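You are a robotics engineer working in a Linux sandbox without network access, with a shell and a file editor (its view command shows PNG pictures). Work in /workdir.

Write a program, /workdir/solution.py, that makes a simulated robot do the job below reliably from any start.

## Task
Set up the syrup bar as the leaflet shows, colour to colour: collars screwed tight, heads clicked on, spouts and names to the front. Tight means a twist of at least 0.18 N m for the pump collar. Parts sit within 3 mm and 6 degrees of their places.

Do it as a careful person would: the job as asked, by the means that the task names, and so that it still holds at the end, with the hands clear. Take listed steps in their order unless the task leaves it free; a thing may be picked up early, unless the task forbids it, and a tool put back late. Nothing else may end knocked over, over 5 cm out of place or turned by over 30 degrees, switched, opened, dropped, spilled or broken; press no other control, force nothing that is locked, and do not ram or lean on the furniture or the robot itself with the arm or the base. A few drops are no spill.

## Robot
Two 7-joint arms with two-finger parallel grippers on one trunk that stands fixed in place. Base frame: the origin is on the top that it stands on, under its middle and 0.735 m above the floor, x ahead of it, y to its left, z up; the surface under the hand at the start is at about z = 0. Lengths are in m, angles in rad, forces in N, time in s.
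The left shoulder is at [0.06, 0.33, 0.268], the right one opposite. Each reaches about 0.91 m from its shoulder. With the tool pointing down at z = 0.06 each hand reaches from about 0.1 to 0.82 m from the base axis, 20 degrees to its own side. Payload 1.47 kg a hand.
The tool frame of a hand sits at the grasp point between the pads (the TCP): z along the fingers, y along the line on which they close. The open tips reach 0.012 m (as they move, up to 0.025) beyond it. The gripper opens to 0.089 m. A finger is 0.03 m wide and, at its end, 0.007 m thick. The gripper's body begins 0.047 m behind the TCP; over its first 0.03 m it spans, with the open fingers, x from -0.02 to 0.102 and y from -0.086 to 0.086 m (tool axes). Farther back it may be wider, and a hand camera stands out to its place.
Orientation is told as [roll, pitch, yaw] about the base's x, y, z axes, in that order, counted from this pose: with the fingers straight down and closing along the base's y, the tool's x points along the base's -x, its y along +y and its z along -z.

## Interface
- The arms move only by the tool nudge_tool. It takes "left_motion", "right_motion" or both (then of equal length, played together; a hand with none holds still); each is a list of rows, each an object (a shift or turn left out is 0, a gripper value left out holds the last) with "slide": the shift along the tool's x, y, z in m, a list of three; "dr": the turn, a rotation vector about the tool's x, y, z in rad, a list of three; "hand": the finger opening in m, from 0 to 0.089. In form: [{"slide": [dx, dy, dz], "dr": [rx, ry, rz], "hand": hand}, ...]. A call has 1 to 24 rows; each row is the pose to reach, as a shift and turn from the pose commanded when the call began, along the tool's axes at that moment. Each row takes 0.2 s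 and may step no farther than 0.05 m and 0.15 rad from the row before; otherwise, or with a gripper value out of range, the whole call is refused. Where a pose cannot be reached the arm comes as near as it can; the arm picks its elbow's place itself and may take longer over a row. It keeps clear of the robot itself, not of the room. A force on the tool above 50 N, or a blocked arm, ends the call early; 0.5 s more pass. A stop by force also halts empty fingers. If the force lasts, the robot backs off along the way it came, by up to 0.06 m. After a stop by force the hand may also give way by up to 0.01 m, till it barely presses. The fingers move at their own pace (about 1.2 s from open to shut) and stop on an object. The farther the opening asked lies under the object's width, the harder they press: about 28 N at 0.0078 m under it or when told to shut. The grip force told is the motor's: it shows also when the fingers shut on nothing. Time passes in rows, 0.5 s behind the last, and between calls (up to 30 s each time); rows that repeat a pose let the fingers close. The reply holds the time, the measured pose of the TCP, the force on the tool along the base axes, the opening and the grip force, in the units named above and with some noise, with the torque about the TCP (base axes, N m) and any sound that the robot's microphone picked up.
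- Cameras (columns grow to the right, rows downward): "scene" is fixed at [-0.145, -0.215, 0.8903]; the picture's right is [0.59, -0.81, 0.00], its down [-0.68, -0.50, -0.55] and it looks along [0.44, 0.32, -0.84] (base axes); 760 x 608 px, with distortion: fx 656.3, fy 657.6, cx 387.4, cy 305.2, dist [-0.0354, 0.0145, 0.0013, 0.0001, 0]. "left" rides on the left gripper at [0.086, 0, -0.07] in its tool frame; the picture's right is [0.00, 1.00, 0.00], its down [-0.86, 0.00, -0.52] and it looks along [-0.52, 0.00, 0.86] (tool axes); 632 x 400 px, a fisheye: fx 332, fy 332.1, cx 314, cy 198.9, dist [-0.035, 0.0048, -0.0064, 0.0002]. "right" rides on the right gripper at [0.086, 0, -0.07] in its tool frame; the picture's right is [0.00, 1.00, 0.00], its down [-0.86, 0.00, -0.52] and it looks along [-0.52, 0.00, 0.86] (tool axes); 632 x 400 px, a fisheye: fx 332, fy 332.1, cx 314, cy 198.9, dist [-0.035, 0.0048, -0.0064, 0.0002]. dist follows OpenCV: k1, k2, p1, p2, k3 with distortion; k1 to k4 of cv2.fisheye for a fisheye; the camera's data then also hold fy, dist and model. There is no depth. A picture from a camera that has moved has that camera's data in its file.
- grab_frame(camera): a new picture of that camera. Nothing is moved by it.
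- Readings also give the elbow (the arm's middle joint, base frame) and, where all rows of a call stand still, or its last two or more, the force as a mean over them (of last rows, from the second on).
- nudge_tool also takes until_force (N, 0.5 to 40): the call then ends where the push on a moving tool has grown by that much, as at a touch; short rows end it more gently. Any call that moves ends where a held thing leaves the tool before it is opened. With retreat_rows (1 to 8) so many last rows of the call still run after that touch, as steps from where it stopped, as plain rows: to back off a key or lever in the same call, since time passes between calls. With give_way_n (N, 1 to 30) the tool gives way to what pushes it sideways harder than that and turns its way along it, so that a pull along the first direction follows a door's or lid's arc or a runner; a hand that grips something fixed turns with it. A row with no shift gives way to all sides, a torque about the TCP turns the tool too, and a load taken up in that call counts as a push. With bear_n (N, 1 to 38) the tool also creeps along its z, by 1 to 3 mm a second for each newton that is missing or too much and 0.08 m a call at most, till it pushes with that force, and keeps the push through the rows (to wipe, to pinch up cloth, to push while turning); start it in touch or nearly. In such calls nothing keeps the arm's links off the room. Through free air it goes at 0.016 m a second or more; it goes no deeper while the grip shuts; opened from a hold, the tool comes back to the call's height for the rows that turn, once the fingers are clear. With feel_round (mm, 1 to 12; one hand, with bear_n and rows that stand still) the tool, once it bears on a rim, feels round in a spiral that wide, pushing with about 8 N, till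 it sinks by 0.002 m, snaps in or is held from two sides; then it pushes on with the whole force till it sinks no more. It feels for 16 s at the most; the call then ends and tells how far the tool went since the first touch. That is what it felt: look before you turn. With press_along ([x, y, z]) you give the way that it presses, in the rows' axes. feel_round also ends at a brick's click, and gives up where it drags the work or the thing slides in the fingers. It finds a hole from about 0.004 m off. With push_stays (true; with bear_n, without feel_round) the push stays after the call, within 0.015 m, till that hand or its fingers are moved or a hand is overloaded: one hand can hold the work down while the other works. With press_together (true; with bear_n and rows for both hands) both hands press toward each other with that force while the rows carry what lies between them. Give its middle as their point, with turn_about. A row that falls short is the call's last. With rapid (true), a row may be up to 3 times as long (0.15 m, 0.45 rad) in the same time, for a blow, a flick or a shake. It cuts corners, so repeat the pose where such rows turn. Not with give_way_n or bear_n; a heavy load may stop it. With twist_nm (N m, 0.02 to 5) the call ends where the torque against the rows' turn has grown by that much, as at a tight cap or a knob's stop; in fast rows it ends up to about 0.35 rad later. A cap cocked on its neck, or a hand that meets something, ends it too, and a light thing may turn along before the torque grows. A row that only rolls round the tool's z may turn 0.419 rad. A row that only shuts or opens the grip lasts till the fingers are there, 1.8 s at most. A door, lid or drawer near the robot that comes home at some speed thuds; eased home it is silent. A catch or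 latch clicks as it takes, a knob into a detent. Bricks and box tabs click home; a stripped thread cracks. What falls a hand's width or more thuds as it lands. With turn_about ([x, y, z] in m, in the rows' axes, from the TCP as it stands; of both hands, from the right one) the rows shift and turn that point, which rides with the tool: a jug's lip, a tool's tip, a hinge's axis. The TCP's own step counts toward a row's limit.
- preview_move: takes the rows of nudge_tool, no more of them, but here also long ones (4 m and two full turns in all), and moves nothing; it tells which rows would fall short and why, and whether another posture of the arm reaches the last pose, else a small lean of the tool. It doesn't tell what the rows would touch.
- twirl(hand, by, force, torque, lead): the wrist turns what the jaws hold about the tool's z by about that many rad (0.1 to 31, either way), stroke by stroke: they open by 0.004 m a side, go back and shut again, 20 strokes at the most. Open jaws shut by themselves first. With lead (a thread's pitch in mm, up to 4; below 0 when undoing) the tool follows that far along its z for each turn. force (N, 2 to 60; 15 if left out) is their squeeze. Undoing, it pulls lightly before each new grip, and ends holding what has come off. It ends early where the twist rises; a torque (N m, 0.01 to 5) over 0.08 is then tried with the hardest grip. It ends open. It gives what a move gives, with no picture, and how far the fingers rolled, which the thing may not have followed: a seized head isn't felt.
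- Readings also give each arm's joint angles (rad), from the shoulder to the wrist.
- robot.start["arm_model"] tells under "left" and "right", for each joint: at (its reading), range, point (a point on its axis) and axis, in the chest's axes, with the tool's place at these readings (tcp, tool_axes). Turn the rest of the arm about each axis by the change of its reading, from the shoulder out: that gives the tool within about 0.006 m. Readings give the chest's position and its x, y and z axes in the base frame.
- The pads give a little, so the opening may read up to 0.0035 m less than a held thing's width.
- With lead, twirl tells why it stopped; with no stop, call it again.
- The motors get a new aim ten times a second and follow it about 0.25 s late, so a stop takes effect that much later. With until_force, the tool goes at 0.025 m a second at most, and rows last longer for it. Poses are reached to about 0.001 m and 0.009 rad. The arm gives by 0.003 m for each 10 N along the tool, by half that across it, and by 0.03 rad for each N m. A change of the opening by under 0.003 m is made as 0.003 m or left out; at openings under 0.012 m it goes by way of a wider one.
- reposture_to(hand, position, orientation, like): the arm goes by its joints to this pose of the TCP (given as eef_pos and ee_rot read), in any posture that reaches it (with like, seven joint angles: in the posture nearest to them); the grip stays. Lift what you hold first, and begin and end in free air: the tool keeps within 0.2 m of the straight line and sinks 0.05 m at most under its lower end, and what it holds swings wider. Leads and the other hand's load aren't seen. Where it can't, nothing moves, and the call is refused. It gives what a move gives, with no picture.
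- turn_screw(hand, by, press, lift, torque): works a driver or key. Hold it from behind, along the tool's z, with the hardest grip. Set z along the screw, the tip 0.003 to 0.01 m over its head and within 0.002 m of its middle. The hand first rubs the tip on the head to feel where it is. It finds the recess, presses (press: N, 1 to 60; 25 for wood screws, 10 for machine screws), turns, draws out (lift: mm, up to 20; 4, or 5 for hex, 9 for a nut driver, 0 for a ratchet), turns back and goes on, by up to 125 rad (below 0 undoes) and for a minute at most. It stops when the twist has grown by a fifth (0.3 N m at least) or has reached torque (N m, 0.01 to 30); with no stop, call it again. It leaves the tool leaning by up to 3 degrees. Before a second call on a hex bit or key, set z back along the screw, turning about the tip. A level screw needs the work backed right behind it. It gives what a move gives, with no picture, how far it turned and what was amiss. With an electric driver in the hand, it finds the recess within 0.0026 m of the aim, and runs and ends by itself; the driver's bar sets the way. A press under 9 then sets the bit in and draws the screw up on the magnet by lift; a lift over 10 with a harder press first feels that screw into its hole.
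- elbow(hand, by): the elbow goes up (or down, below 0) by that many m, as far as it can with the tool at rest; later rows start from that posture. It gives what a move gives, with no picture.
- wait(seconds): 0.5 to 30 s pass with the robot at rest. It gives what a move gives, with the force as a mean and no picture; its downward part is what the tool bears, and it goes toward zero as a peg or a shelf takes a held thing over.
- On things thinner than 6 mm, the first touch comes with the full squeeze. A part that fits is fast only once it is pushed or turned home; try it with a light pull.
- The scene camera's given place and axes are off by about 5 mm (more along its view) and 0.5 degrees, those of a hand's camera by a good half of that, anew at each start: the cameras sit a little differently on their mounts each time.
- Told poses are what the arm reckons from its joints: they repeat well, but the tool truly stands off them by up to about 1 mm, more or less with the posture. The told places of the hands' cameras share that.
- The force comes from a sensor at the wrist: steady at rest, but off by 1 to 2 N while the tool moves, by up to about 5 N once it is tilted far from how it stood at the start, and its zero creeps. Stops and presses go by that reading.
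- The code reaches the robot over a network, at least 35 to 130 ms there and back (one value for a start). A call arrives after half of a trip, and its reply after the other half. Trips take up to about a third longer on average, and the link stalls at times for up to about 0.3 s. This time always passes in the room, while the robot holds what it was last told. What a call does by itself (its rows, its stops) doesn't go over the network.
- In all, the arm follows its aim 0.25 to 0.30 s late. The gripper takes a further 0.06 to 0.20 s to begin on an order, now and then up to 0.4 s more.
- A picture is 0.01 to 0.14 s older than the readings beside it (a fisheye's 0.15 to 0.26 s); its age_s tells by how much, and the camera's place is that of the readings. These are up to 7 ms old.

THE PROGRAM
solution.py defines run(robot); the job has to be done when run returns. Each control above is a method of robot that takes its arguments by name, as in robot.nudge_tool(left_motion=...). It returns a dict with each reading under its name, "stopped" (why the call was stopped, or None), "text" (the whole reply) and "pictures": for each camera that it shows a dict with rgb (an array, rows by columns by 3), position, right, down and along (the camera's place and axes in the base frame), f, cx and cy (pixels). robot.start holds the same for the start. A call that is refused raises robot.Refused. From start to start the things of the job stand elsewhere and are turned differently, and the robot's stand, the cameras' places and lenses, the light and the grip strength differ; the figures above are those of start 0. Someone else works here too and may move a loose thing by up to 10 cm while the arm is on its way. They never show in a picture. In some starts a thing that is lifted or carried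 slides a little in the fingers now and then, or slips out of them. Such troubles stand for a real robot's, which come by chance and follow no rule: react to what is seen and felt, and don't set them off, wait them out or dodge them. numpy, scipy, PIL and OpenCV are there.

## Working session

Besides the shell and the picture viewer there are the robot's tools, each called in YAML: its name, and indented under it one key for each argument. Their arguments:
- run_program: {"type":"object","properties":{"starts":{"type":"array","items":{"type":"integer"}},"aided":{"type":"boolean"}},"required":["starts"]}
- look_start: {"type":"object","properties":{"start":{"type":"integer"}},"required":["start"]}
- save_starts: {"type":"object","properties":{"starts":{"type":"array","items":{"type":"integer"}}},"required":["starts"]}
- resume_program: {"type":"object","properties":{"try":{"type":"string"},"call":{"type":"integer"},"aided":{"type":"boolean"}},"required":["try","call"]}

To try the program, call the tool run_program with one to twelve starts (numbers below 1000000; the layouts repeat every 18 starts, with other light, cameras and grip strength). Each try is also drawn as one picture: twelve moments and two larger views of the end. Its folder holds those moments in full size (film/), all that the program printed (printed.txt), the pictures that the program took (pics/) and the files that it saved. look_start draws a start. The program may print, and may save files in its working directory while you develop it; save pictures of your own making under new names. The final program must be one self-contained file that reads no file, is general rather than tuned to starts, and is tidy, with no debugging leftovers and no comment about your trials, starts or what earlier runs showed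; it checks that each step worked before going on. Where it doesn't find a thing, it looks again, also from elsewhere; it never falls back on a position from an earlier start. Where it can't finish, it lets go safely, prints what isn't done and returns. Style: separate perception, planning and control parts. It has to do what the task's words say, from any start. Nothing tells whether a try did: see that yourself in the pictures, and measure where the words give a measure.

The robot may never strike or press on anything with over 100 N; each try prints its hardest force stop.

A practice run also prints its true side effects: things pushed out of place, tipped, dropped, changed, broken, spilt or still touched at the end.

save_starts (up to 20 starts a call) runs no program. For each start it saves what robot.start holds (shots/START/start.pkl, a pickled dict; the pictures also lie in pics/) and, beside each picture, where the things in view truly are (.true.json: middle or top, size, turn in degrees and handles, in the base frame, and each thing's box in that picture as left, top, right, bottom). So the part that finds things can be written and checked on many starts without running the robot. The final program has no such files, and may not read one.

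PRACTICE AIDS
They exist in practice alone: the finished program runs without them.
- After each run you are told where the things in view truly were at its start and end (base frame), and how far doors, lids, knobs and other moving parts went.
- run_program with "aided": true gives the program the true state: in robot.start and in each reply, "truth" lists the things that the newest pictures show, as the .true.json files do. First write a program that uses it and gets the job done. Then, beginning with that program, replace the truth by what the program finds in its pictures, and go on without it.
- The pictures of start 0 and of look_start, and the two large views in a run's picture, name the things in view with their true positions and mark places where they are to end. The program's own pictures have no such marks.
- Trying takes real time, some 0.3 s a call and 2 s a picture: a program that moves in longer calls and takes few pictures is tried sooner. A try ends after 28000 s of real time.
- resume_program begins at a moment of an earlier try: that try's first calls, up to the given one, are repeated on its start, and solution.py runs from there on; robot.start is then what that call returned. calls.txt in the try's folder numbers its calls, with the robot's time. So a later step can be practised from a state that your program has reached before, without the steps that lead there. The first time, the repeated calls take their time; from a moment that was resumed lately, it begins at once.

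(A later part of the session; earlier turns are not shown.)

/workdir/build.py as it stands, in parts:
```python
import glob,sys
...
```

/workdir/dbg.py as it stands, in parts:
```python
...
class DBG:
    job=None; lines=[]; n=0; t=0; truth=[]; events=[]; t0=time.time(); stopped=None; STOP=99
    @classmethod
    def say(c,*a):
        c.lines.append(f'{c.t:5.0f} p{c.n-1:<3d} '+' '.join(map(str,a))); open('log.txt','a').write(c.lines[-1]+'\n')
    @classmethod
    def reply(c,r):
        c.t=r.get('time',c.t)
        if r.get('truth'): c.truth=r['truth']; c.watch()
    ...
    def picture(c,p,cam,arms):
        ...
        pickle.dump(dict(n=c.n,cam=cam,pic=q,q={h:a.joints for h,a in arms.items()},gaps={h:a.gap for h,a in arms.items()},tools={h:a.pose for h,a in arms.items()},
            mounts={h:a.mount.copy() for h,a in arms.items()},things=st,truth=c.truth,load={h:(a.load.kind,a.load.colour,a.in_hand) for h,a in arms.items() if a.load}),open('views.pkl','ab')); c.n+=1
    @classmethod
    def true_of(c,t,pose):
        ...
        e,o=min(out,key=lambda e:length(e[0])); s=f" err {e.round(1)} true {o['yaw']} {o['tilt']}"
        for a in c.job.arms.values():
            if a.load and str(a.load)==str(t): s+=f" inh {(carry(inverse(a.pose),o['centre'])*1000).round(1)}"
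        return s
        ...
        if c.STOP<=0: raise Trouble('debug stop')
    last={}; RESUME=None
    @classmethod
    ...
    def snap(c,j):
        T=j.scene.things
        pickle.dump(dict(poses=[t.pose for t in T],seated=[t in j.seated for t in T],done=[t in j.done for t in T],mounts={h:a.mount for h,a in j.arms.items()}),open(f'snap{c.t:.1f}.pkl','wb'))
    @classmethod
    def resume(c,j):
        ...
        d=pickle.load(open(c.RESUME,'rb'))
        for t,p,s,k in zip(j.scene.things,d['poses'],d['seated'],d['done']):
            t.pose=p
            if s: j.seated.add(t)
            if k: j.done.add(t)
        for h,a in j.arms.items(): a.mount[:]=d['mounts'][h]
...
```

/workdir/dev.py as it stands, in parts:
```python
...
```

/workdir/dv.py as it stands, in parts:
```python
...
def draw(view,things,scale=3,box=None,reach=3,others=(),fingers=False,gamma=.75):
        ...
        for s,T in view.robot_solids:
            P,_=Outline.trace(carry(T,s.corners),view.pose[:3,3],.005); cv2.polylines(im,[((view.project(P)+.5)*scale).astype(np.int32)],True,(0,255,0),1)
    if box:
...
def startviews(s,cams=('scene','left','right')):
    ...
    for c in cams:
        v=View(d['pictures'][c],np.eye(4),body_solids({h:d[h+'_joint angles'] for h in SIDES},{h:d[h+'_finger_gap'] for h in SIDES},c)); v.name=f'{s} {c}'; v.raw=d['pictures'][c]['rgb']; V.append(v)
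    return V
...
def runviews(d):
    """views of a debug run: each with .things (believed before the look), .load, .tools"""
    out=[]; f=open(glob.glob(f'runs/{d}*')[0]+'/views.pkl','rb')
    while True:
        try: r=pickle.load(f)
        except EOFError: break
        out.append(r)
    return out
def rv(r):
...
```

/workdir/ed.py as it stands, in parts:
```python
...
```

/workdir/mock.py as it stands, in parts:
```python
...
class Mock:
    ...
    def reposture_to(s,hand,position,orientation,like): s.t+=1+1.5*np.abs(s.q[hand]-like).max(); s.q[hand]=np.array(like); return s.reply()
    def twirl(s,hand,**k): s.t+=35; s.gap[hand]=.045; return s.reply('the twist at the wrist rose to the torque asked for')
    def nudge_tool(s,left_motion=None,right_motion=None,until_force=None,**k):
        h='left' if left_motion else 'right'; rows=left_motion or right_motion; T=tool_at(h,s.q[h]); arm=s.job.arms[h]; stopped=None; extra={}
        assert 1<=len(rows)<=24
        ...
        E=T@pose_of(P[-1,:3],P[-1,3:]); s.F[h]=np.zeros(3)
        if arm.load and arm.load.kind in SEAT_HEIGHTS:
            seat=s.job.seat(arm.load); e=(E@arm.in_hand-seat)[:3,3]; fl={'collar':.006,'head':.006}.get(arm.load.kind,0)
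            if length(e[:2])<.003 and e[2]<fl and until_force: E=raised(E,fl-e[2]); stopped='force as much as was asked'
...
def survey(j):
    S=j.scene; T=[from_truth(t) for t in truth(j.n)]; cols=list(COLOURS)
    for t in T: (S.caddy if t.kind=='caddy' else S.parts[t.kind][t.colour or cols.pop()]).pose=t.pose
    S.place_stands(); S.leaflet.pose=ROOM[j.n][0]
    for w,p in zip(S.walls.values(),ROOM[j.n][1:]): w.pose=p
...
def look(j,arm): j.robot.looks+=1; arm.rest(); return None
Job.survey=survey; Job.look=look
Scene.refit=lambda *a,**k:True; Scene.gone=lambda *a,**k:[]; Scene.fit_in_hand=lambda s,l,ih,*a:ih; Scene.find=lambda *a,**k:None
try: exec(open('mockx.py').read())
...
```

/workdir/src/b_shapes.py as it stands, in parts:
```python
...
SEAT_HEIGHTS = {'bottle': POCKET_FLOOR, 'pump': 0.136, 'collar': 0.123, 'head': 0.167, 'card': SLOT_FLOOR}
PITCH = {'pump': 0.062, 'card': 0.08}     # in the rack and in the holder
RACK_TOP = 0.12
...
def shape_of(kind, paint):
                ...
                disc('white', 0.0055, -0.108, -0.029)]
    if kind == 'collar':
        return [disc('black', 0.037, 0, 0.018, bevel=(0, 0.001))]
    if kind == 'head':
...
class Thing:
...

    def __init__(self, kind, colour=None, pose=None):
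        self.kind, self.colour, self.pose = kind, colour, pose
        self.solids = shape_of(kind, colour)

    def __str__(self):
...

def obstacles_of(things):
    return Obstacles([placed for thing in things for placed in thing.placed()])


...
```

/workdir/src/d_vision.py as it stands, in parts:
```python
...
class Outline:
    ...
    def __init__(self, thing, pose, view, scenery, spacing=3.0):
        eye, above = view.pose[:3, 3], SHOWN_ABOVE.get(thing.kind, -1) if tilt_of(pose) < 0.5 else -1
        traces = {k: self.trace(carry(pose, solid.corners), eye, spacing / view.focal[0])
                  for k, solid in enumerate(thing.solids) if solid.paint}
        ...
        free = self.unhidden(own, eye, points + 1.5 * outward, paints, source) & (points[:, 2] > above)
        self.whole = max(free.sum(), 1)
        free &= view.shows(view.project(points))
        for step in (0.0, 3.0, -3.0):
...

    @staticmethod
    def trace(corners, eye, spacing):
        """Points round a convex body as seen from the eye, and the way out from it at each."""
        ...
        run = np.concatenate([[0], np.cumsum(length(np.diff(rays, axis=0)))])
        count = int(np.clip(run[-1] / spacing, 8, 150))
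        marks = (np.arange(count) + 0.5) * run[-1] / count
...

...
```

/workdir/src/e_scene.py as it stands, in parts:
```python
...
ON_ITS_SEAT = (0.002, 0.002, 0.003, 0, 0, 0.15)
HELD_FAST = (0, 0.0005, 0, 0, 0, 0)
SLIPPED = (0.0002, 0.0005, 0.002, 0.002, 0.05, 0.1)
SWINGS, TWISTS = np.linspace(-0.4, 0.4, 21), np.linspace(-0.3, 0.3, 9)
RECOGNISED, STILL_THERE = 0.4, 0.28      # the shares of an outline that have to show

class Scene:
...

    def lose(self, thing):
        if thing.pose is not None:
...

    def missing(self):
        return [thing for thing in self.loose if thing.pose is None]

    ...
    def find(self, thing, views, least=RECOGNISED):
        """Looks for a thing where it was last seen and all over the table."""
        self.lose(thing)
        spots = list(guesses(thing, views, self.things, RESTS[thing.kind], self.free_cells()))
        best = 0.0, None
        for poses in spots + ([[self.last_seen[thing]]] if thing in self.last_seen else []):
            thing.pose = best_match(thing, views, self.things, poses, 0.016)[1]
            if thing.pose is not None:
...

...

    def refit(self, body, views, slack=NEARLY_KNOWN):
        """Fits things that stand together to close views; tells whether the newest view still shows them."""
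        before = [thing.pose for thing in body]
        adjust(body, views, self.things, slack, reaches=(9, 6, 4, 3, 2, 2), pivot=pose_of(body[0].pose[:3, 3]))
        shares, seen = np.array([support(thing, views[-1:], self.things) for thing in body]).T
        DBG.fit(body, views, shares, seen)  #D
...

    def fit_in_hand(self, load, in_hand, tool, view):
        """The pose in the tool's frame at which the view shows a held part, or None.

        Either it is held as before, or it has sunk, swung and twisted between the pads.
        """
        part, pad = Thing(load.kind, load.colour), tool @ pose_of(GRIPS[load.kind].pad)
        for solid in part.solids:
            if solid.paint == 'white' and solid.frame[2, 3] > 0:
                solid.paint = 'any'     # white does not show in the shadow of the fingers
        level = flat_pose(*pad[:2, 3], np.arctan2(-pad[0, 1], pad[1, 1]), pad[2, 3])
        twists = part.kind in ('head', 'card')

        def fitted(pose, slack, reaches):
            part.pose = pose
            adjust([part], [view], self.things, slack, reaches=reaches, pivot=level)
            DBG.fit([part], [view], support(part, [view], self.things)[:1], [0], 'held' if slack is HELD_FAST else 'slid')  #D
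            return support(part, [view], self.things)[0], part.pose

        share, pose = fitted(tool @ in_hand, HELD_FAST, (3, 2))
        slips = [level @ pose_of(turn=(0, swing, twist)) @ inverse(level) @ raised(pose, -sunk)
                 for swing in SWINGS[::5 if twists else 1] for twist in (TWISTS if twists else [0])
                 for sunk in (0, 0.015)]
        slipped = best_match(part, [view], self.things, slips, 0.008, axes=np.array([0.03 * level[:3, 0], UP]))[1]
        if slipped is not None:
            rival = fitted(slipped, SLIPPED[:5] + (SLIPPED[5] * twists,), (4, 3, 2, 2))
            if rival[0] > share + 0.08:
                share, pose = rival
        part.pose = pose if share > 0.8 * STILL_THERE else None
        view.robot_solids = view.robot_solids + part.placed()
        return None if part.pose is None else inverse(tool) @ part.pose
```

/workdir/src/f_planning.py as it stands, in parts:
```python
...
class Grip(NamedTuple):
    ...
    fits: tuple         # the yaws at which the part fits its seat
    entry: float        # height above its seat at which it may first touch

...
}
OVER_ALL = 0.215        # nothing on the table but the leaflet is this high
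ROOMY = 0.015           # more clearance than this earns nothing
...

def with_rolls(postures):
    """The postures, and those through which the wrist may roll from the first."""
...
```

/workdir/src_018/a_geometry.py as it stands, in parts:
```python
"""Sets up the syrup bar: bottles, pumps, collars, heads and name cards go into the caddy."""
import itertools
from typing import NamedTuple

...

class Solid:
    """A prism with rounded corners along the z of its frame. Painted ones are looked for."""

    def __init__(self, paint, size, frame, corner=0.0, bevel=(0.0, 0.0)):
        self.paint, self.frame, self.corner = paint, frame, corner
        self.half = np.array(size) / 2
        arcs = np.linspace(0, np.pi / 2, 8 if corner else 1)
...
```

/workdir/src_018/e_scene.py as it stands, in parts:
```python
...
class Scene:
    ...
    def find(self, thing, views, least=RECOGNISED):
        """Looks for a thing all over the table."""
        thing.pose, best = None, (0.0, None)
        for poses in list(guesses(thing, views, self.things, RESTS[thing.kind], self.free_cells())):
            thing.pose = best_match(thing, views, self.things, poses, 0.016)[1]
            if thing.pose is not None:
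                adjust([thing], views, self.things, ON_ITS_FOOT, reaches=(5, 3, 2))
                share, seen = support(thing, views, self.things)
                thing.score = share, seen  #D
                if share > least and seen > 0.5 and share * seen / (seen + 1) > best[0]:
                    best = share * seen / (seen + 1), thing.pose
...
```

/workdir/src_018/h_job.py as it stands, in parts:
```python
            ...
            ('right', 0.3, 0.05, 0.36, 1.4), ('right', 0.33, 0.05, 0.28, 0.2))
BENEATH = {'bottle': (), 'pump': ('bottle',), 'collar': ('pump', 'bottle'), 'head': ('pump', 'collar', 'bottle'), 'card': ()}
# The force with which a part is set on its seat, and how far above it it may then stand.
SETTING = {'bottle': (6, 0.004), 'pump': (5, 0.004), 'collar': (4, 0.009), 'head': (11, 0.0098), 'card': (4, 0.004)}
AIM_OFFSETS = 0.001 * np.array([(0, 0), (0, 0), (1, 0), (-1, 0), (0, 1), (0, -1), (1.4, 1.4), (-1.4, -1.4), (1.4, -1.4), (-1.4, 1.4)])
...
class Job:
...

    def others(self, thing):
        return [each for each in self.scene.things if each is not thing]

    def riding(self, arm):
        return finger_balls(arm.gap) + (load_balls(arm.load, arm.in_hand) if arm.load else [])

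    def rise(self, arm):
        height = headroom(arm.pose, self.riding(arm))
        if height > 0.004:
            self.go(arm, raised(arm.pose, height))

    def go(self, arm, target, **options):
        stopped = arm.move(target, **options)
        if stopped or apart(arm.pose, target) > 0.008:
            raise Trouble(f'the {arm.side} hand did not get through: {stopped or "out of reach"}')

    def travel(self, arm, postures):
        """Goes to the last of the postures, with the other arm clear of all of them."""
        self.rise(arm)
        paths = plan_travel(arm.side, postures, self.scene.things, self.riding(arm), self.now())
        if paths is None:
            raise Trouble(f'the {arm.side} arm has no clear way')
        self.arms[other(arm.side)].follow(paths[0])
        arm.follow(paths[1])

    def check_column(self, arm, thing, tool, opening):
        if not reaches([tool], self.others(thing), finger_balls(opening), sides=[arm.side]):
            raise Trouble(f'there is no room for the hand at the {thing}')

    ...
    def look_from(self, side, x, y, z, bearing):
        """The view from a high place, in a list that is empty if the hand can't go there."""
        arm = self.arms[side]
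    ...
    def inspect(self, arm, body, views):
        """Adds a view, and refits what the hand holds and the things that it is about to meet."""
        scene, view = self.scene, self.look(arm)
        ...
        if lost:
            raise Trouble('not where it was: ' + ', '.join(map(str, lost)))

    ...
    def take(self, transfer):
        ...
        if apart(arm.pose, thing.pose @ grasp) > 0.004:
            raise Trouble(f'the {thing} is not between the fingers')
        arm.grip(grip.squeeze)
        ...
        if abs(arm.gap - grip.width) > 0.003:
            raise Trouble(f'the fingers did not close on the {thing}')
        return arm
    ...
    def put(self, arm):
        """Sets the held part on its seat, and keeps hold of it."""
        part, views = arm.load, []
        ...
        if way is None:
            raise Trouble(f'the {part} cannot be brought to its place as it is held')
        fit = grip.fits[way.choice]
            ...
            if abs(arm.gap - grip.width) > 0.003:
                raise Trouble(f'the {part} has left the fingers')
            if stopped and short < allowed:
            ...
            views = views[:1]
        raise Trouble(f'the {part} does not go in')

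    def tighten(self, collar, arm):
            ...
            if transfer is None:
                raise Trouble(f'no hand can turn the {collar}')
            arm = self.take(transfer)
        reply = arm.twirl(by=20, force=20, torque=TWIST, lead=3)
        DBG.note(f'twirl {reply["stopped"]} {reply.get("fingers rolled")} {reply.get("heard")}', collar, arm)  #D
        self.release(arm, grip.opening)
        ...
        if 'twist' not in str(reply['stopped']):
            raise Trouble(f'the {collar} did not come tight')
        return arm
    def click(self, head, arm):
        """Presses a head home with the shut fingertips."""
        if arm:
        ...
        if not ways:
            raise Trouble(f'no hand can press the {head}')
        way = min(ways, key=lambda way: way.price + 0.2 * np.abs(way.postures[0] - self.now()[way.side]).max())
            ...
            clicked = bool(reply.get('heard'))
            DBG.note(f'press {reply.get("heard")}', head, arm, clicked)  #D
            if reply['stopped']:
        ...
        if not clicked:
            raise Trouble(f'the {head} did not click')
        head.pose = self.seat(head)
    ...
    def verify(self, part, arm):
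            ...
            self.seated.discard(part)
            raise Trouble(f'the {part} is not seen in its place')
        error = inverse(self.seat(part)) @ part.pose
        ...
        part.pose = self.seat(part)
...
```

View /workdir/v/a.png

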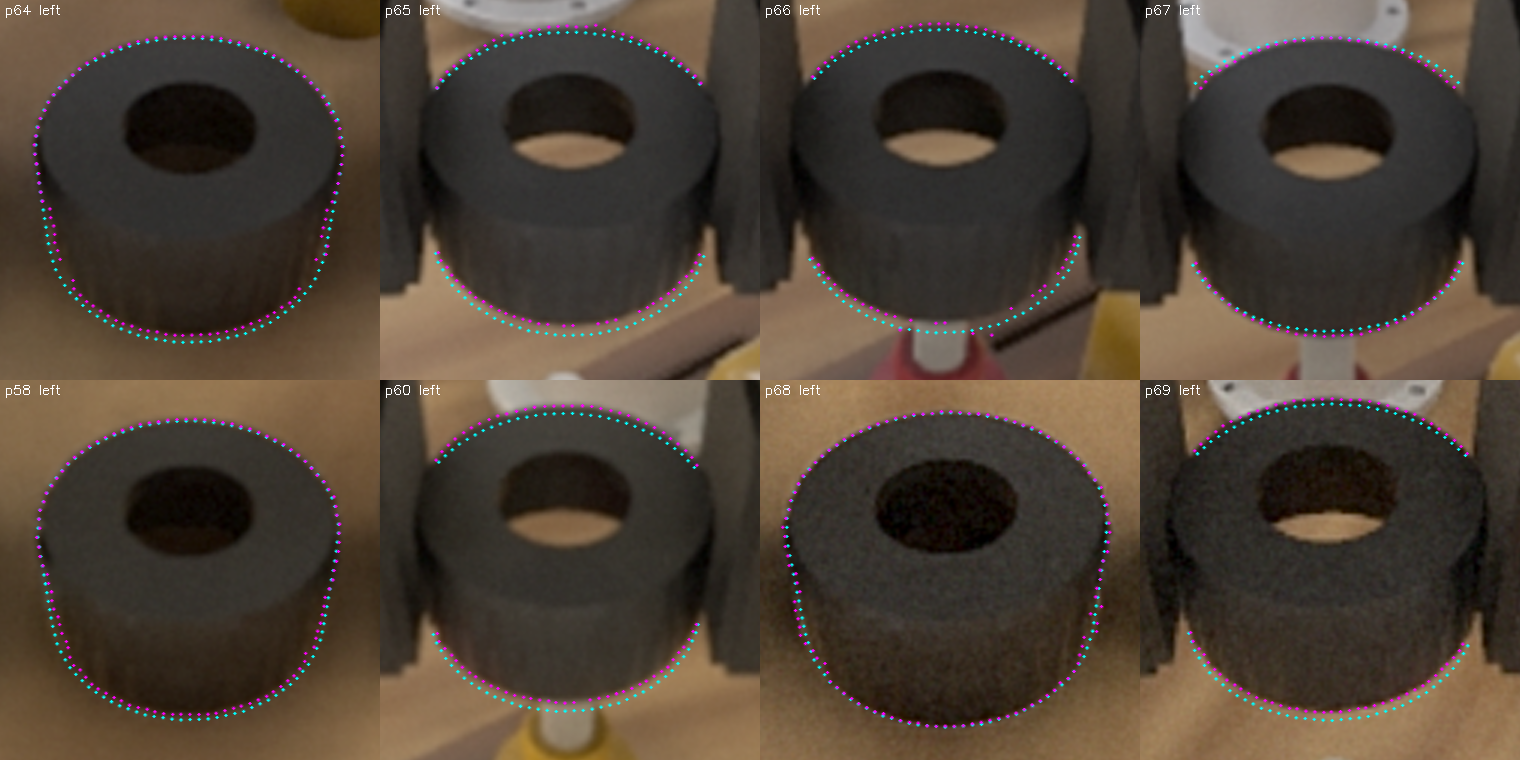

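```bash
cd /workdir && cat > x.py <<'E'
from ed import *
sub('b',"disc('black', 0.037, 0, 0.018, bevel=(0, 0.001))","disc('black', 0.037, 0, 0.018, bevel=(0.001, 0.001))")
sub('e',"HELD_FAST = (0, 0.0005, 0, 0, 0, 0)","HELD_FAST = (0.0006, 0.0005, 0.0005, 0, 0, 0)")
between('e',"    def fit_in_hand",None,'''    def fit_in_hand(self, load, in_hand, tool, view):
        """The pose in the tool's frame at which the view shows a held part, or None.

        Either it is held as before, or it has sunk, swung and twisted between the pads.
        """
        part, pad = Thing(load.kind, load.colour), tool @ pose_of(GRIPS[load.kind].pad)
        if part.kind == 'pump':
            part.solids = shape_of('held pump', part.colour)
        level = flat_pose(*pad[:2, 3], np.arctan2(-pad[0, 1], pad[1, 1]), pad[2, 3])
        twists = part.kind in ('head', 'card')

        def fitted(pose, slack):
            part.pose = pose
            adjust([part], [view], self.things, slack, reaches=(4, 3, 2, 2), pivot=level)
            return support(part, [view], self.things)[0], part.pose

        share, pose = fitted(tool @ in_hand, HELD_FAST)
        DBG.fit([part], [view], [share], [0], 'held')  #D
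        starts = []
        for swing in SWINGS[::2 if twists else 1]:
            slips = [level @ pose_of(turn=(0, swing, twist)) @ inverse(level) @ raised(pose, -sunk)
                     for twist in (TWISTS if twists else [0]) for sunk in (0, 0.015)]
            starts.append(best_match(part, [view], self.things, slips, 0.008, np.array([0.03 * level[:3, 0], UP])))
        rivals = [fitted(start, SLIPPED[:5] + (SLIPPED[5] * twists,))
                  for score, start in sorted(starts, key=lambda start: -start[0])[:5] if score]
        share, pose = max([(share, pose)] + [(rival - 0.08 - 0.2 * angle_between(slipped, pose), slipped)
                                             for rival, slipped in rivals], key=lambda fit: fit[0])
        part.pose = pose if share > 0.8 * STILL_THERE else None
        DBG.fit([part], [view], [share], [0], 'slid') if part.pose is not None and any(pose is p for _, p in rivals) else 0  #D
        view.robot_solids = view.robot_solids + part.placed()
        return None if part.pose is None else inverse(tool) @ part.pose
''')
sub('a',"""class Solid:""","""def angle_between(a, b):
    return length(turn_of(inverse(a) @ b))


class Solid:""")
sub('b',"""    if kind == 'collar':""","""    if kind == 'held pump':     # the stem is in the fingers' shadow, and the tube's end tells how it hangs
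        flange, neck, stem, body, tube = shape_of('pump', paint)
        end = disc('white', 0.0055, -0.1081, -0.105)
        stem.paint, end.least_points = 'any', 60
        return [flange, neck, stem, body, tube, end]
    if kind == 'collar':""")
sub('a',"""Painted ones are looked for.\"\"\"

""","""Painted ones are looked for.\"\"\"

    least_points = 8        # round its outline in a picture

""")
sub('d',"self.trace(carry(pose, solid.corners), eye, spacing / view.focal[0])","self.trace(carry(pose, solid.corners), eye, spacing / view.focal[0], solid.least_points)")
sub('d',"def trace(corners, eye, spacing):","def trace(corners, eye, spacing, least):")
sub('d',"np.clip(run[-1] / spacing, 8, 150)","np.clip(run[-1] / spacing, least, 150)")
sub('dv.py',"view.pose[:3,3],.005)","view.pose[:3,3],.005,8)")
E
python3 x.py; cat > ih.sh <<'E'
export OMP_NUM_THREADS=1 OPENBLAS_NUM_THREADS=1; RR="017_start3 017_start16 018_start110 018_start114 018_start120"; (python3 ih.py bottle,head $RR > /tmp/a.txt 2>&1 & python3 ih.py pump,collar $RR > /tmp/b.txt 2>&1; wait); cat /tmp/a.txt /tmp/b.txt
E
bash ih.sh
```

```text
  big 017_start3 p23 left green bottle 1 [ 2.74  0.28 -5.47 -2.32 -0.    0.3 ]
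  big 017_start3 p24 left green bottle 2 [-4.05  0.34  1.93  2.93 -0.    0.49]
  big 017_start16 p23 left red bottle 1 [ 5.57 -0.01 -6.41 -2.63  0.    0.3 ]
  big 017_start16 p23 left red bottle 2 [ 5.76 -0.01 -6.68 -2.68  0.    0.3 ]
  big 018_start120 p18 left yellow bottle 2 [ 3.2   0.14 -8.62 -2.64 -0.    0.38]
('bottle', 0, False) 15 mean [-0.01  0.14 -0.1  -0.02  0.    0.33] sd [0.31 0.18 0.32 0.07 0.  ] max [0.97 0.54 1.22 0.29 0.  ]
('bottle', 0, True) 30 mean [ 0.83  0.19 -1.67 -0.45  0.    0.32] sd [1.59 0.18 1.81 1.04 0.  ] max [5.76 0.55 6.68 2.68 0.  ]
('bottle', 1, False) 15 mean [-0.06  0.15 -0.12 -0.02 -0.    0.38] sd [0.27 0.27 0.33 0.07 0.  ] max [0.72 0.71 1.28 0.28 0.  ]
('bottle', 1, True) 30 mean [ 0.2   0.18 -1.46 -0.15 -0.    0.37] sd [1.22 0.29 2.05 0.96 0.  ] max [4.05 0.67 8.62 2.93 0.  ]
('head', 0, False) 3 mean [ 0.19  0.16 -0.02 -0.    0.    0.76] sd [0.08 0.03 0.05 0.   0.  ] max [0.31 0.2  0.08 0.   0.  ]
('head', 0, True) 6 mean [-0.44  0.15  0.24  2.17 -0.26  0.67] sd [0.88 0.09 0.58 1.78 0.67] max [1.66 0.32 1.22 4.25 1.31]
('head', 1, False) 3 mean [ 0.27  0.19  0.05  0.   -0.    0.69] sd [0.08 0.03 0.03 0.   0.  ] max [0.38 0.23 0.09 0.   0.  ]
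('head', 1, True) 6 mean [-1.09  0.21  0.85  3.02 -0.65  0.73] sd [0.52 0.07 0.62 0.96 0.36] max [1.81 0.33 1.82 4.21 1.42]
  big 017_start3 p44 left yellow pump 1 [ 2.06  0.21 -9.27 -7.96 -0.    0.32]
  big 017_start3 p45 left yellow pump 2 [-1.14  0.11  7.52  5.43  0.    0.41]
  big 017_start16 p35 left green pump 1 [ 1.68 -0.25 -9.14 -8.73  0.    0.37]
  big 017_start16 p35 left green pump 2 [  4.64  -0.32 -12.9   -6.99   0.     0.4 ]
  big 018_start110 p46 left green pump 1 [-1.32  0.15  0.74  5.72 -0.    0.41]
  big 018_start110 p46 left green pump 2 [-1.47  0.15  2.01  6.47  0.    0.41]
  big 018_start114 p47 left red pump 2 [ 0.76 -0.18  2.43 -5.36 -0.    0.4 ]
  big 018_start114 p59 left yellow collar 1 [-2.11  0.06  1.69  6.53 -0.    0.16]
  big 018_start114 p65 left red collar 1 [  5.45   0.02  -2.47 -20.22  -0.     0.19]
  big 018_start114 p66 left red collar 1 [-1.63  0.17  2.39  7.17  0.    0.21]
  big 018_start120 p36 left yellow pump 1 [-1.1   0.    7.06  5.37 -0.    0.4 ]
  big 018_start120 p36 left yellow pump 2 [-1.31 -0.04  7.8   7.32 -0.    0.42]
  big 018_start120 p59 left yellow collar 1 [  3.56  -0.    -3.14 -11.29   0.     0.19]
  big 018_start120 p59 left yellow collar 2 [ 2.65  0.01 -2.61 -4.11 -0.    0.27]
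  big 018_start120 p60 left yellow collar 1 [ 1.15  0.01  0.63 -7.39  0.    0.26]
  big 018_start120 p104 left yellow collar 0 [ 0.13 -0.04 -1.08 -7.28 -0.    0.18]
  big 018_start120 p104 left yellow collar 2 [-0.41 -0.03 -0.64 -5.18 -0.    0.19]
  big 018_start120 p105 left yellow collar 2 [ 0.67 -0.17 -1.74 -6.73 -0.    0.19]
('collar', 0, False) 8 mean [ 0.09  0.03 -0.08 -0.91 -0.    0.21] sd [0.3  0.06 0.44 2.41 0.  ] max [0.67 0.09 1.08 7.28 0.  ]
('collar', 0, True) 16 mean [ 0.45  0.01 -0.26 -1.68 -0.    0.19] sd [1.9  0.05 1.5  6.49 0.  ] max [ 5.45  0.11  3.14 20.22  0.  ]
('collar', 1, False) 8 mean [ 0.2   0.1   0.12 -0.5   0.    0.23] sd [0.33 0.15 0.38 1.31 0.  ] max [0.72 0.27 0.73 3.96 0.  ]
('collar', 1, True) 16 mean [-0.01  0.1   0.42 -0.13  0.    0.22] sd [0.77 0.15 1.09 3.97 0.  ] max [1.63 0.31 2.39 7.39 0.  ]
('pump', 0, False) 12 mean [ 0.12 -0.02  0.06  0.   -0.    0.39] sd [0.08 0.17 0.03 0.   0.  ] max [0.22 0.29 0.1  0.   0.  ]
('pump', 0, True) 24 mean [ 0.42 -0.01 -0.26 -1.54  0.    0.4 ] sd [1.19 0.2  4.69 3.41 0.  ] max [ 4.64  0.39 12.9   8.73  0.  ]
('pump', 1, False) 12 mean [ 0.15  0.05  0.07  0.   -0.    0.41] sd [0.07 0.16 0.03 0.   0.  ] max [0.25 0.43 0.12 0.   0.  ]
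('pump', 1, True) 24 mean [-0.03  0.06  1.18  0.24 -0.    0.41] sd [0.65 0.21 2.99 2.44 0.  ] max [1.67 0.57 7.8  7.32 0.  ]
```

```bash
cd /workdir && cat > x.py <<'E'
from ed import *
sub('d',"""        self.whole = max(free.sum(), 1)
""","""        if thing.held:      # the edges along the fingers tell nothing about how it has slipped
            free &= np.abs(unit(outward) @ view.pose[:3, 0]) < 0.85
        self.whole = max(free.sum(), 1)
""")
sub('b',"""    def __init__(self, kind, colour=None, pose=None):
        self.kind, self.colour, self.pose = kind, colour, pose
        self.solids = shape_of(kind, colour)
""","""    def __init__(self, kind, colour=None, pose=None, held=False):
        self.kind, self.colour, self.pose, self.held = kind, colour, pose, held
        self.solids = shape_of('held pump' if held and kind == 'pump' else kind, colour)
""")
sub('e',"""        part, pad = Thing(load.kind, load.colour), tool @ pose_of(GRIPS[load.kind].pad)
        if part.kind == 'pump':
            part.solids = shape_of('held pump', part.colour)
""","""        part, pad = Thing(load.kind, load.colour, held=True), tool @ pose_of(GRIPS[load.kind].pad)
""")
sub('b',"'any', 60","'any', 30")
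E
python3 x.py; bash ih.sh
```

```text
  big 017_start3 p23 left green bottle 2 [-2.53  0.04  2.24  1.79  0.    0.22]
  big 017_start3 p30 left yellow bottle 0 [-16.47   0.06  -0.48  11.69   0.     0.2 ]
  big 017_start3 p30 left yellow bottle 1 [-17.63   0.08  -0.2   11.49   0.     0.21]
  big 017_start3 p30 left yellow bottle 2 [-16.98  -0.02  -0.35  11.58   0.     0.2 ]
  big 017_start16 p24 left red bottle 1 [ 5.2   0.03 -6.4  -3.76  0.    0.21]
  big 017_start16 p30 right green bottle 1 [-19.33   0.09   3.88  14.13   0.     0.17]
  big 017_start16 p30 right green bottle 2 [-18.19   0.12   3.36  13.29   0.     0.17]
  big 018_start114 p29 left yellow bottle 2 [ 4.15  0.02 -6.51 -1.95 -0.    0.17]
  big 018_start114 p30 left yellow bottle 1 [-5.15 -0.04 -5.56  3.76  0.    0.18]
  big 018_start114 p30 left yellow bottle 2 [-8.09 -0.14 -5.06  5.53  0.    0.17]
  big 018_start120 p17 left yellow bottle 2 [-4.87 -0.   10.3   3.69  0.    0.19]
('bottle', 0, False) 15 mean [-0.01  0.   -0.28 -0.1   0.    0.2 ] sd [0.55 0.06 0.4  0.27 0.  ] max [1.07 0.1  1.14 0.79 0.  ]
('bottle', 0, True) 30 mean [-0.07  0.02 -0.22 -0.03 -0.    0.2 ] sd [1.53 0.04 2.67 1.1  0.  ] max [ 4.87  0.14 10.3   3.69  0.  ]
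('bottle', 1, False) 15 mean [-1.11  0.01 -0.43  0.69  0.    0.21] sd [4.13 0.07 0.48 2.94 0.  ] max [16.47  0.13  1.4  11.69  0.  ]
('bottle', 1, True) 30 mean [-2.76  0.   -0.86  1.96  0.    0.2 ] sd [6.35 0.06 2.36 4.46 0.  ] max [19.33  0.14  6.4  14.13  0.  ]
('head', 0, False) 3 mean [ 0.22  0.17 -0.04 -0.    0.    0.56] sd [0.1  0.03 0.05 0.   0.  ] max [0.36 0.19 0.1  0.   0.  ]
('head', 0, True) 6 mean [-0.57  0.17  0.3   2.56 -0.37  0.5 ] sd [0.81 0.12 0.54 1.09 0.58] max [1.94 0.38 1.03 3.72 1.4 ]
('head', 1, False) 3 mean [-0.07  0.22  0.26  0.89 -0.25  0.5 ] sd [0.54 0.07 0.26 1.26 0.36] max [0.82 0.31 0.62 2.68 0.76]
('head', 1, True) 6 mean [-0.46  0.18  0.36  2.08 -0.19  0.52] sd [0.82 0.15 0.74 1.36 1.56] max [1.4  0.44 1.12 3.25 3.1 ]
  big 017_start3 p45 left yellow pump 2 [-1.43  0.08  7.39  5.43  0.    0.23]
  big 017_start16 p35 left green pump 1 [ 0.85 -0.11  2.39  5.02  0.    0.3 ]
  big 018_start110 p46 left green pump 1 [-2.87 -0.06  6.58 12.19  0.    0.26]
  big 018_start110 p46 left green pump 2 [-2.43 -0.03  7.76 12.76  0.    0.29]
  big 018_start110 p69 left green collar 2 [  4.06  -0.04  -1.36 -15.56   0.     0.17]
  big 018_start114 p36 left yellow pump 1 [-0.87 -0.12  6.65  7.28  0.    0.22]
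  big 018_start114 p66 left red collar 1 [-1.64  0.09  2.37  6.98  0.    0.16]
NONE 018_start120 p35 left yellow pump 2
NONE 018_start120 p36 left yellow pump 1
  big 018_start120 p36 left yellow pump 2 [-1.2   0.09  7.86  7.32 -0.    0.25]
  big 018_start120 p60 left yellow collar 1 [ 1.18  0.04  0.62 -7.39  0.    0.16]
  big 018_start120 p104 left yellow collar 0 [ 0.16 -0.04 -1.16 -5.91 -0.    0.15]
  big 018_start120 p104 left yellow collar 2 [-0.41 -0.03 -0.64 -5.18 -0.    0.14]
('collar', 0, False) 8 mean [ 0.09  0.02 -0.09 -0.74 -0.    0.17] sd [0.3  0.06 0.46 1.95 0.  ] max [0.66 0.1  1.16 5.91 0.  ]
('collar', 0, True) 16 mean [-0.01  0.    0.09 -0.05  0.    0.16] sd [1.32 0.05 0.97 4.98 0.  ] max [ 4.06  0.09  2.6  15.56  0.  ]
('collar', 1, False) 8 mean [ 0.19  0.09  0.13 -0.5   0.    0.17] sd [0.33 0.13 0.39 1.31 0.  ] max [0.7  0.24 0.73 3.96 0.  ]
('collar', 1, True) 16 mean [-0.01  0.09  0.43  0.03  0.    0.16] sd [0.75 0.13 1.03 3.71 0.  ] max [1.64 0.24 2.37 7.39 0.  ]
('pump', 0, False) 12 mean [ 0.14 -0.07  0.31  0.25 -0.    0.24] sd [0.21 0.08 0.71 0.84 0.  ] max [0.44 0.16 2.66 3.04 0.  ]
('pump', 0, True) 23 mean [-0.37 -0.04  2.12  2.06  0.    0.25] sd [0.84 0.08 2.39 3.79 0.  ] max [ 2.87  0.19  7.76 12.76  0.  ]
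('pump', 1, False) 12 mean [ 0.32  0.03  0.11 -0.04  0.    0.25] sd [0.09 0.06 0.17 0.13 0.  ] max [0.49 0.12 0.43 0.48 0.  ]
('pump', 1, True) 23 mean [-0.07  0.05  1.05  0.29 -0.    0.24] sd [0.63 0.08 2.69 2.6  0.  ] max [1.47 0.19 7.86 7.32 0.  ]
```

```bash
cd /workdir && cat > ih2.py <<'E'
from dv import *
rng=np.random.default_rng(0); A={}
for run in sys.argv[1:]:
    R=runviews(run); k=0; prev=None
    for r in R:
        L=r['load'].get(r['cam'])
        k=k+1 if L and prev and L[:2]==prev[:2] else 0
        if L and k==0: nominal=L[2]
        prev=L
        if not L or k>1: continue
        v=rv(r); t=Thing(L[0],L[1],held=True); pad=v.tool@pose_of(GRIPS[t.kind].pad)
        level=flat_pose(*pad[:2,3],np.arctan2(-pad[0,1],pad[1,1]),pad[2,3]); true=v.tool@nominal
        for name,(z,sw,tw) in dict(none=(0,0,0),z3=(.003,0,0),z6=(.006,0,0),sw5=(0,.087,0),tw5=(0,0,.087)).items():
            if tw and t.kind not in('head','card'): continue
            t.pose=raised(level@pose_of(turn=(0,sw,tw))@inverse(level)@true,z); p0=t.pose
            adjust([t],[v],v.things,HELD_FAST,reaches=(4,3,2,2),pivot=level)
            A.setdefault((t.kind,name),[]).append((support(t,[v],v.things)[0],apart(p0,t.pose)*1000))
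for k,a in A.items(): a=np.array(a); print(k,len(a),np.percentile(a[:,0],[0,10,50,90,100]),np.percentile(a[:,1],[0,50,100]))
E
python3 ih2.py 017_start3 017_start16 018_start110 018_start114 018_start120
```

```text
('bottle', 'none') 30 [0.34 0.4  0.64 0.74 0.77] [0.07 0.25 0.94]
('bottle', 'z3') 30 [0.01 0.11 0.34 0.57 0.7 ] [0.02 0.46 1.32]
('bottle', 'z6') 30 [0.05 0.05 0.11 0.59 0.71] [0.   0.07 1.55]
('bottle', 'sw5') 30 [0.22 0.24 0.35 0.46 0.51] [0.03 0.26 0.86]
('pump', 'none') 24 [0.39 0.43 0.5  0.65 0.67] [0.06 0.33 0.56]
('pump', 'z3') 24 [0.18 0.31 0.4  0.52 0.57] [0.11 0.72 1.  ]
('pump', 'z6') 24 [0.11 0.13 0.22 0.3  0.36] [0.   0.14 0.43]
('pump', 'sw5') 24 [0.11 0.17 0.21 0.35 0.38] [0.03 0.25 0.69]
('collar', 'none') 16 [0.32 0.41 0.63 0.72 0.76] [0.08 0.26 0.86]
('collar', 'z3') 16 [0.03 0.06 0.12 0.68 0.74] [0.01 0.09 1.09]
('collar', 'z6') 16 [0.03 0.05 0.08 0.15 0.22] [0.01 0.03 0.14]
('collar', 'sw5') 16 [0.26 0.29 0.53 0.62 0.66] [0.09 0.27 0.64]
('head', 'none') 6 [0.64 0.67 0.79 0.86 0.86] [0.23 0.29 0.46]
('head', 'z3') 6 [0.44 0.46 0.5  0.52 0.52] [1.07 1.27 1.38]
('head', 'z6') 6 [0.09 0.09 0.11 0.17 0.18] [0.02 0.03 0.07]
('head', 'sw5') 6 [0.64 0.66 0.78 0.79 0.79] [0.84 0.98 1.08]
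('head', 'tw5') 6 [0.54 0.56 0.67 0.69 0.7 ] [0.19 0.29 0.43]
```

```bash
cd /workdir && sed -i 's/            A.setdefault((t.kind,name),\[\]).append((support(t,\[v\],v.things)\[0\],apart(p0,t.pose)\*1000))/            m,c=Outline(t,t.pose,v,scenery_for(t,v,v.things)).edges(3); A.setdefault((t.kind,name),[]).append((np.mean((abs(m)<1.2)\&(c>.2)),np.mean((abs(m)<1.8)\&(c>.3))))/' ih2.py && python3 ih2.py 017_start3 017_start16 018_start110 018_start114 018_start120
```

```text
('bottle', 'none') 30 [0.46 0.61 0.74 0.89 0.95] [0.62 0.84 0.97]
('bottle', 'z3') 30 [0.   0.06 0.28 0.64 0.76] [0.   0.38 0.82]
('bottle', 'z6') 30 [0.   0.03 0.08 0.31 0.67] [0.   0.1  0.77]
('bottle', 'sw5') 30 [0.3  0.35 0.47 0.76 0.94] [0.33 0.53 0.97]
('pump', 'none') 24 [0.4  0.45 0.55 0.66 0.76] [0.51 0.67 0.91]
('pump', 'z3') 24 [0.12 0.22 0.43 0.63 0.66] [0.22 0.51 0.79]
('pump', 'z6') 24 [0.06 0.09 0.22 0.43 0.51] [0.06 0.26 0.4 ]
('pump', 'sw5') 24 [0.15 0.18 0.27 0.4  0.49] [0.21 0.3  0.53]
('collar', 'none') 16 [0.37 0.68 0.98 1.   1.  ] [0.47 0.99 1.  ]
('collar', 'z3') 16 [0.   0.02 0.09 0.53 0.98] [0.   0.09 1.  ]
('collar', 'z6') 16 [0.02 0.02 0.05 0.17 0.21] [0.02 0.05 0.27]
('collar', 'sw5') 16 [0.35 0.37 0.56 0.66 0.76] [0.42 0.74 1.  ]
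('head', 'none') 6 [0.6  0.65 0.82 0.85 0.86] [0.79 0.86 0.87]
('head', 'z3') 6 [0.35 0.37 0.39 0.5  0.57] [0.47 0.49 0.69]
('head', 'z6') 6 [0.04 0.04 0.07 0.19 0.2 ] [0.05 0.1  0.21]
('head', 'sw5') 6 [0.45 0.51 0.63 0.68 0.71] [0.73 0.76 0.84]
('head', 'tw5') 6 [0.56 0.57 0.71 0.75 0.75] [0.66 0.72 0.75]
```

```bash
cd /workdir && cat > x.py <<'E'
from dv import *
ROOM=pickle.load(open('room.pkl','rb'))
for X,Y,Z,D,L in ((.26,.06,.36,.17,-.6),(.28,.08,.38,.19,-.6),(.3,.08,.4,.19,-.7),(.3,.1,.4,.21,-.7)):
  print(X,Y,Z,D,L)
  for side in SIDES:
    m=MIRROR[side]; to=m*np.pi/2; P=np.array([X,-m*Y,Z]); out=[]
    for lean in (0,-.55,.45):
      for a in (.8,-.8,2.35,-2.35):
        pr=[];room=[]
        for n in range(0,18):
            T=[Thing('leaflet',None,ROOM[n][0])]+[Thing('wall',None,p) for p in ROOM[n][1:]]
            q,p=Space(side,T,finger_balls(.05)).rate([[tool_down(*P,to+a+np.pi,lean)]])
            w,pw=Space(other(side),T,finger_balls(.089)).rate([[tool_down(X,P[1]+m*D,Z,to+np.pi,L)]])
            pr.append(p[0]+pw[0]); room=Space(other(side),[],finger_balls(.089),q[0,0]).from_bodies(w[0])[0]
        out.append('%.1f/%.0f'%(max(pr),room*1000))
    print('  ',side,' '.join(out),w[0,0])
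E
python3 x.py
```

```text
0.26 0.06 0.36 0.17 -0.6
   left 0.2/81 0.2/81 0.3/90 inf/90 0.3/42 0.2/42 0.2/94 inf/94 0.2/94 0.3/94 0.4/73 inf/74 [ 0.43 -0.93  0.    2.54  0.56  1.3   1.91]
   right 0.2/81 0.2/81 inf/90 0.3/90 0.2/42 0.3/42 inf/94 0.2/94 0.3/94 0.2/94 inf/73 0.4/74 [ 0.43 -0.93  0.    2.54  0.56  1.3   1.91]
0.28 0.08 0.38 0.19 -0.6
   left 0.2/99 0.2/99 0.2/108 inf/108 0.3/60 0.2/60 0.2/114 inf/114 0.2/114 0.3/114 0.4/91 inf/91 [ 0.39 -0.85  0.    2.44  0.57  1.33  1.89]
   right 0.2/99 0.2/99 inf/108 0.2/108 0.2/60 0.3/60 inf/114 0.2/114 0.3/114 0.2/114 inf/91 0.4/91 [ 0.39 -0.85  0.    2.44  0.57  1.33  1.89]
0.3 0.08 0.4 0.19 -0.7
   left 0.1/99 0.2/99 0.2/108 inf/108 0.3/60 0.1/60 0.1/114 inf/114 0.1/114 0.3/114 0.3/91 inf/91 [ 0.29 -0.79  0.    2.39  0.68  1.36  1.78]
   right 0.2/99 0.1/99 inf/108 0.2/108 0.1/60 0.3/60 inf/114 0.1/114 0.3/114 0.1/114 inf/91 0.3/91 [ 0.29 -0.79  0.    2.39  0.68  1.36  1.78]
0.3 0.1 0.4 0.21 -0.7
   left 0.1/116 0.2/116 0.2/126 inf/126 0.3/78 0.1/78 0.1/134 inf/134 0.1/134 0.3/134 0.3/108 inf/108 [ 0.29 -0.79  0.    2.39  0.68  1.36  1.78]
   right 0.2/116 0.1/116 inf/126 0.2/126 0.1/78 0.3/78 inf/134 0.1/134 0.3/134 0.1/134 inf/108 0.3/108 [ 0.29 -0.79  0.    2.39  0.68  1.36  1.78]
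```

```bash
cd /workdir && cat > src/g_control.py <<'E'


# ======================================================================================
# Control: the moves of one arm, and pictures
# ======================================================================================

class Trouble(Exception):
    """A step did not go as it should."""


class Arm:
    """One arm with its latest readings, its camera's mount and what it holds."""

    def __init__(self, robot, side):
        self.robot, self.side = robot, side
        self.mount = np.eye(4)      # the camera's true pose in the frame of its told pose
        self.hold = None
        self.read(robot.start)

    def read(self, reply):
        position, angles, self.joints, self.force, self.gap = (
            np.array(reply[f'{self.side}_{name}'], float)
            for name in ('eef_pos', 'ee_rot', 'joint angles', 'wrist_force', 'finger_gap'))
        self.pose = pose_of(position, Rotation.from_euler('xyz', angles).as_matrix() @ TOOL_DOWN)
        DBG.reply(reply)  #D
        return reply

    def call(self, control, **arguments):
        try:
            return self.read(control(**arguments))
        except self.robot.Refused as refusal:
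            raise Trouble(f'a move of the {self.side} arm was refused: {refusal}') from refusal

    def nudge(self, rows, **options):
        return self.call(self.robot.nudge_tool, **{f'{self.side}_motion': rows}, **options)

    def move(self, target, step=0.03, **options):
        """Goes straight to a tool pose; returns why it stopped early, if it did."""
        change = inverse(self.pose) @ target
        slide, turn = change[:3, 3], turn_of(change)
        count = int(min(max(length(slide) / step, length(turn) / 0.1) + 1, 24))
        return self.nudge([{'slide': (share * slide).tolist(), 'dr': (share * turn).tolist()}
                           for share in np.arange(1, count + 1) / count], **options)['stopped']

    def go(self, target, **options):
        """A move that has to arrive."""
        stopped = self.move(target, **options)
        if stopped or apart(self.pose, target) > 0.008:
            raise Trouble(f'the {self.side} hand did not get through: {stopped or "out of reach"}')

    def push(self, shift):
        """Shifts the commanded pose along the base axes, whatever the tool bears on; returns the reply."""
        count = int(length(shift) / 0.02 + 1)
        return self.nudge([{'slide': (share * shift @ self.pose[:3, :3]).tolist()}
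                           for share in np.arange(1, count + 1) / count])

    def grip(self, opening):
        self.nudge([{'hand': float(opening)}])

    def reposture(self, posture):
        """Goes to a posture by the joints; tells whether the robot took the order."""
        tool = tool_at(self.side, posture)
        angles = Rotation.from_matrix(tool[:3, :3] @ TOOL_DOWN).as_euler('xyz')
        try:
            reply = self.read(self.robot.reposture_to(
                hand=self.side, position=tool[:3, 3].tolist(), orientation=angles.tolist(), like=posture.tolist()))
        except self.robot.Refused:
            DBG.say('REFUSED', self.side, self.joints, posture.round(2))  #D
            return False
        if reply['stopped']:
            raise Trouble(f'the {self.side} arm was stopped: {reply["stopped"]}')
        return True

    def follow(self, postures):
        """Passes through postures. Where the robot finds no way by itself, the tool is led part of it."""
        for posture in postures:
            for between in np.linspace(self.joints, posture, 5)[1:]:
                if self.reposture(posture):
                    break
                self.go(tool_at(self.side, between))

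    def twirl(self, **options):
        return self.call(self.robot.twirl, hand=self.side, **options)

    def rest(self):
        """Stands still for a moment; returns the mean force on the tool."""
        self.call(self.robot.wait, seconds=0.5)
        return self.force

    def riding(self):
        """Balls that cover the fingers and what they hold."""
        return finger_balls(self.gap) + (load_balls(self.hold.part, self.hold.in_hand) if self.hold else [])

    def grips(self, thing):
        return abs(self.gap - GRIPS[thing.kind].width) < 0.003

    def is_low(self):
        return headroom(self.pose, self.riding()) > 0.004

    def rise(self):
        if self.is_low():
            self.go(raised(self.pose, headroom(self.pose, self.riding())))

    def release(self, thing):
        self.grip(GRIPS[thing.kind].opening)
        self.hold = None
        self.go(raised(self.pose, 0.03), step=0.01)


class Hold:
    """A part in a hand."""

    def __init__(self, part, in_hand, way_back):
        self.part, self.in_hand, self.way_back = part, in_hand, way_back
        self.agreement = 0.83       # how well the hand's camera should show it while it has not slipped
        self.in_doubt = False
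        self.misses = 0


def view_from(picture, camera, arms):
    """A view from a picture that was taken with the arms as they stand."""
    solids = body_solids({side: arm.joints for side, arm in arms.items()},
                         {side: arm.gap for side, arm in arms.items()}, camera)
    DBG.picture(picture, camera, arms)  #D
    if camera not in arms:
        return View(picture, np.eye(4), solids)
    arm = arms[camera]
    fingertips = Thing('fingertips', pose=arm.pose) if arm.gap > WIDE_OPEN - 0.001 else None
    return View(picture, arm.mount, solids, fingertips)
E
cat > src/h_hands.py <<'E'


# ======================================================================================
# Control: both arms getting about, looking and handling things
# ======================================================================================

# Where the hands look round from: side, the tool's x, y, z, and the direction from it to its camera.
LOOKOUTS = (('left', 0.36, 0.2, 0.4, 0.0), ('right', 0.36, -0.2, 0.4, 0.0), ('left', 0.3, 0.25, 0.38, -1.6),
            ('left', 0.33, 0.33, 0.36, -2.1), ('left', 0.36, 0.45, 0.38, 0.3), ('left', 0.24, 0.42, 0.36, 1.6),
            ('left', 0.3, 0.1, 0.28, -0.6), ('right', 0.3, -0.25, 0.36, -1.3), ('right', 0.25, -0.1, 0.3, 2.8),
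            ('right', 0.3, 0.05, 0.36, 1.4), ('right', 0.33, 0.05, 0.28, 0.2))
# Tries at a seat: mm towards the hand's camera, mm along the closing line, degrees of yaw.
AIMS = np.array([(0, 0, 0), (0, 0, 0), (0.9, 0, 0), (-0.9, 0, 0), (0, 0.8, 1.2), (0, -0.8, -1.2), (1.8, 0, 0),
                 (-1.8, 0, 0), (0, 0.8, -2.4), (0, -0.8, 2.4)]) * [0.001, 0.001, np.pi / 180]
GUARD = 9               # N; ends a move that should touch nothing
BOTTLE_WEIGHT = 1.2     # N, at the least
TWIST = 0.25            # N m; the task asks for 0.18
THREAD_PITCH = 3        # mm


class Hands:
    """The two arms at work in a scene, which they keep up to date."""

    def __init__(self, robot, scene):
        self.robot, self.scene = robot, scene
        self.arms = {side: Arm(robot, side) for side in SIDES}

    # ---- getting about

    def now(self):
        return {side: arm.joints for side, arm in self.arms.items()}

    def busy(self):
        return next((arm for arm in self.arms.values() if arm.hold), None)

    def travel(self, arm, postures):
        """Goes to the last of the postures, with the other arm clear of all of them."""
        for each in self.arms.values():
            each.rise()
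        paths = plan_travel(arm.side, postures, self.scene.things, arm.riding(), self.now())
        if paths is None:
            raise Trouble(f'the {arm.side} arm has no clear way')
        self.arms[other(arm.side)].follow(paths[0])
        arm.follow(paths[1])

    def recover(self):
        """Brings the hands up, holding nothing but a part that is still on its way."""
        for arm in self.arms.values():
            arm.rest()
            if arm.hold and (arm.hold.part.pose is not None or not arm.grips(arm.hold.part)):
                arm.hold = None
            if not arm.hold and arm.is_low():
                arm.grip(min(arm.gap + 0.015, WIDE_OPEN))
            arm.rise()

    # ---- looking

    def look(self, arm):
        arm.rest()
        reply = self.robot.grab_frame(camera=arm.side)
        DBG.reply(reply)  #D
        return view_from(reply['pictures'][arm.side], arm.side, self.arms)

    def look_from(self, side, x, y, z, bearing, lean=0.0):
        """The view from a high place, in a list that is empty if the hand can't go there."""
        arm, things = self.arms[side], self.scene.things
        for each in self.arms.values():
            each.rise()
        postures, price = Space(side, things, arm.riding()).rate([[tool_down(x, y, z, bearing + np.pi, lean)]])
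        if np.isinf(price[0]) or not plan_travel(side, postures[0], things, arm.riding(), self.now()):
            return []
        self.travel(arm, postures[0])
        return [self.look(arm)]

    def survey(self):
        scene = self.scene
        views = [view_from(picture, camera, self.arms) for camera, picture in self.robot.start['pictures'].items()]
        scene.find_room(views)
        for arm in self.arms.values():
            arm.go(raised(arm.pose, max(0.36 - arm.pose[2, 3], 0.01)))
        for lookout in LOOKOUTS:
            views += self.look_from(*lookout)
            scene.find_room(views)
        views = [view for view in views if view.fisheye]
        scene.survey(views, [arm.mount for arm in self.arms.values()])
        scene.find_room(views)
        DBG.survey(self)  #D

    def search(self):
        """Looks round until nothing is missing, beginning where it was last seen."""
        scene, views = self.scene, []
        held = [arm.hold.part for arm in self.arms.values() if arm.hold]
        lost = [thing for thing in scene.missing() if thing not in held]
        near = next((scene.last_seen[thing][:2, 3] for thing in lost if thing in scene.last_seen), np.zeros(2))
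        for lookout in sorted(LOOKOUTS, key=lambda lookout: length(lookout[1:3] - near)):
            if not lost:
                return
            views += self.look_from(*lookout)
            for thing in lost if len(views) > 1 else ():
                scene.find(thing, views, RECOGNISED + 0.15 * (len(views) < 5))
                DBG.found(thing)  #D
            lost = [thing for thing in lost if thing.pose is None]

    def inspect(self, arm, body, views):
        """Adds a view, and refits what the hand holds and the things that it is about to meet."""
        scene, hold, view = self.scene, arm.hold, self.look(arm)
        views.append(view)
        if hold:
            if not arm.grips(hold.part):
                raise Trouble(f'the {hold.part} has left the fingers')
            hold.in_hand, agreement = scene.track_held(hold.part, hold.in_hand, arm.pose, view)
            if agreement < 0.7 * hold.agreement:
                hold.in_doubt = True
                raise Trouble(f'the {hold.part} seems to have slipped in the fingers')
        near = [thing for thing in scene.loose if thing.pose is not None and thing not in body
                and not scene.is_seated(thing) and length((thing.pose - arm.pose)[:2, 3]) < 0.25]
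        lost = scene.gone(near, view) + ([] if not body or scene.refit(body, views) else body)
        if lost:
            scene.lose(*lost)
            raise Trouble('not where it was: ' + names(lost))

    def show(self, arm):
        """Holds a part out for the other hand's camera, to see from two sides how it lies in the fingers."""
        hold, helper, towards = arm.hold, self.arms[other(arm.side)], MIRROR[arm.side]
        helper.grip(WIDE_OPEN)
        lean = np.clip(np.arctan2(hold.in_hand[0, 2], -hold.in_hand[2, 2]), -0.55, 0.55)
        self.look_from(arm.side, 0.28, -0.08 * towards, 0.38, 0.7 * towards, lean)
        views = self.look_from(helper.side, 0.28, 0.11 * towards, 0.38, np.pi / 2 * towards, -0.6) + [self.look(arm)]
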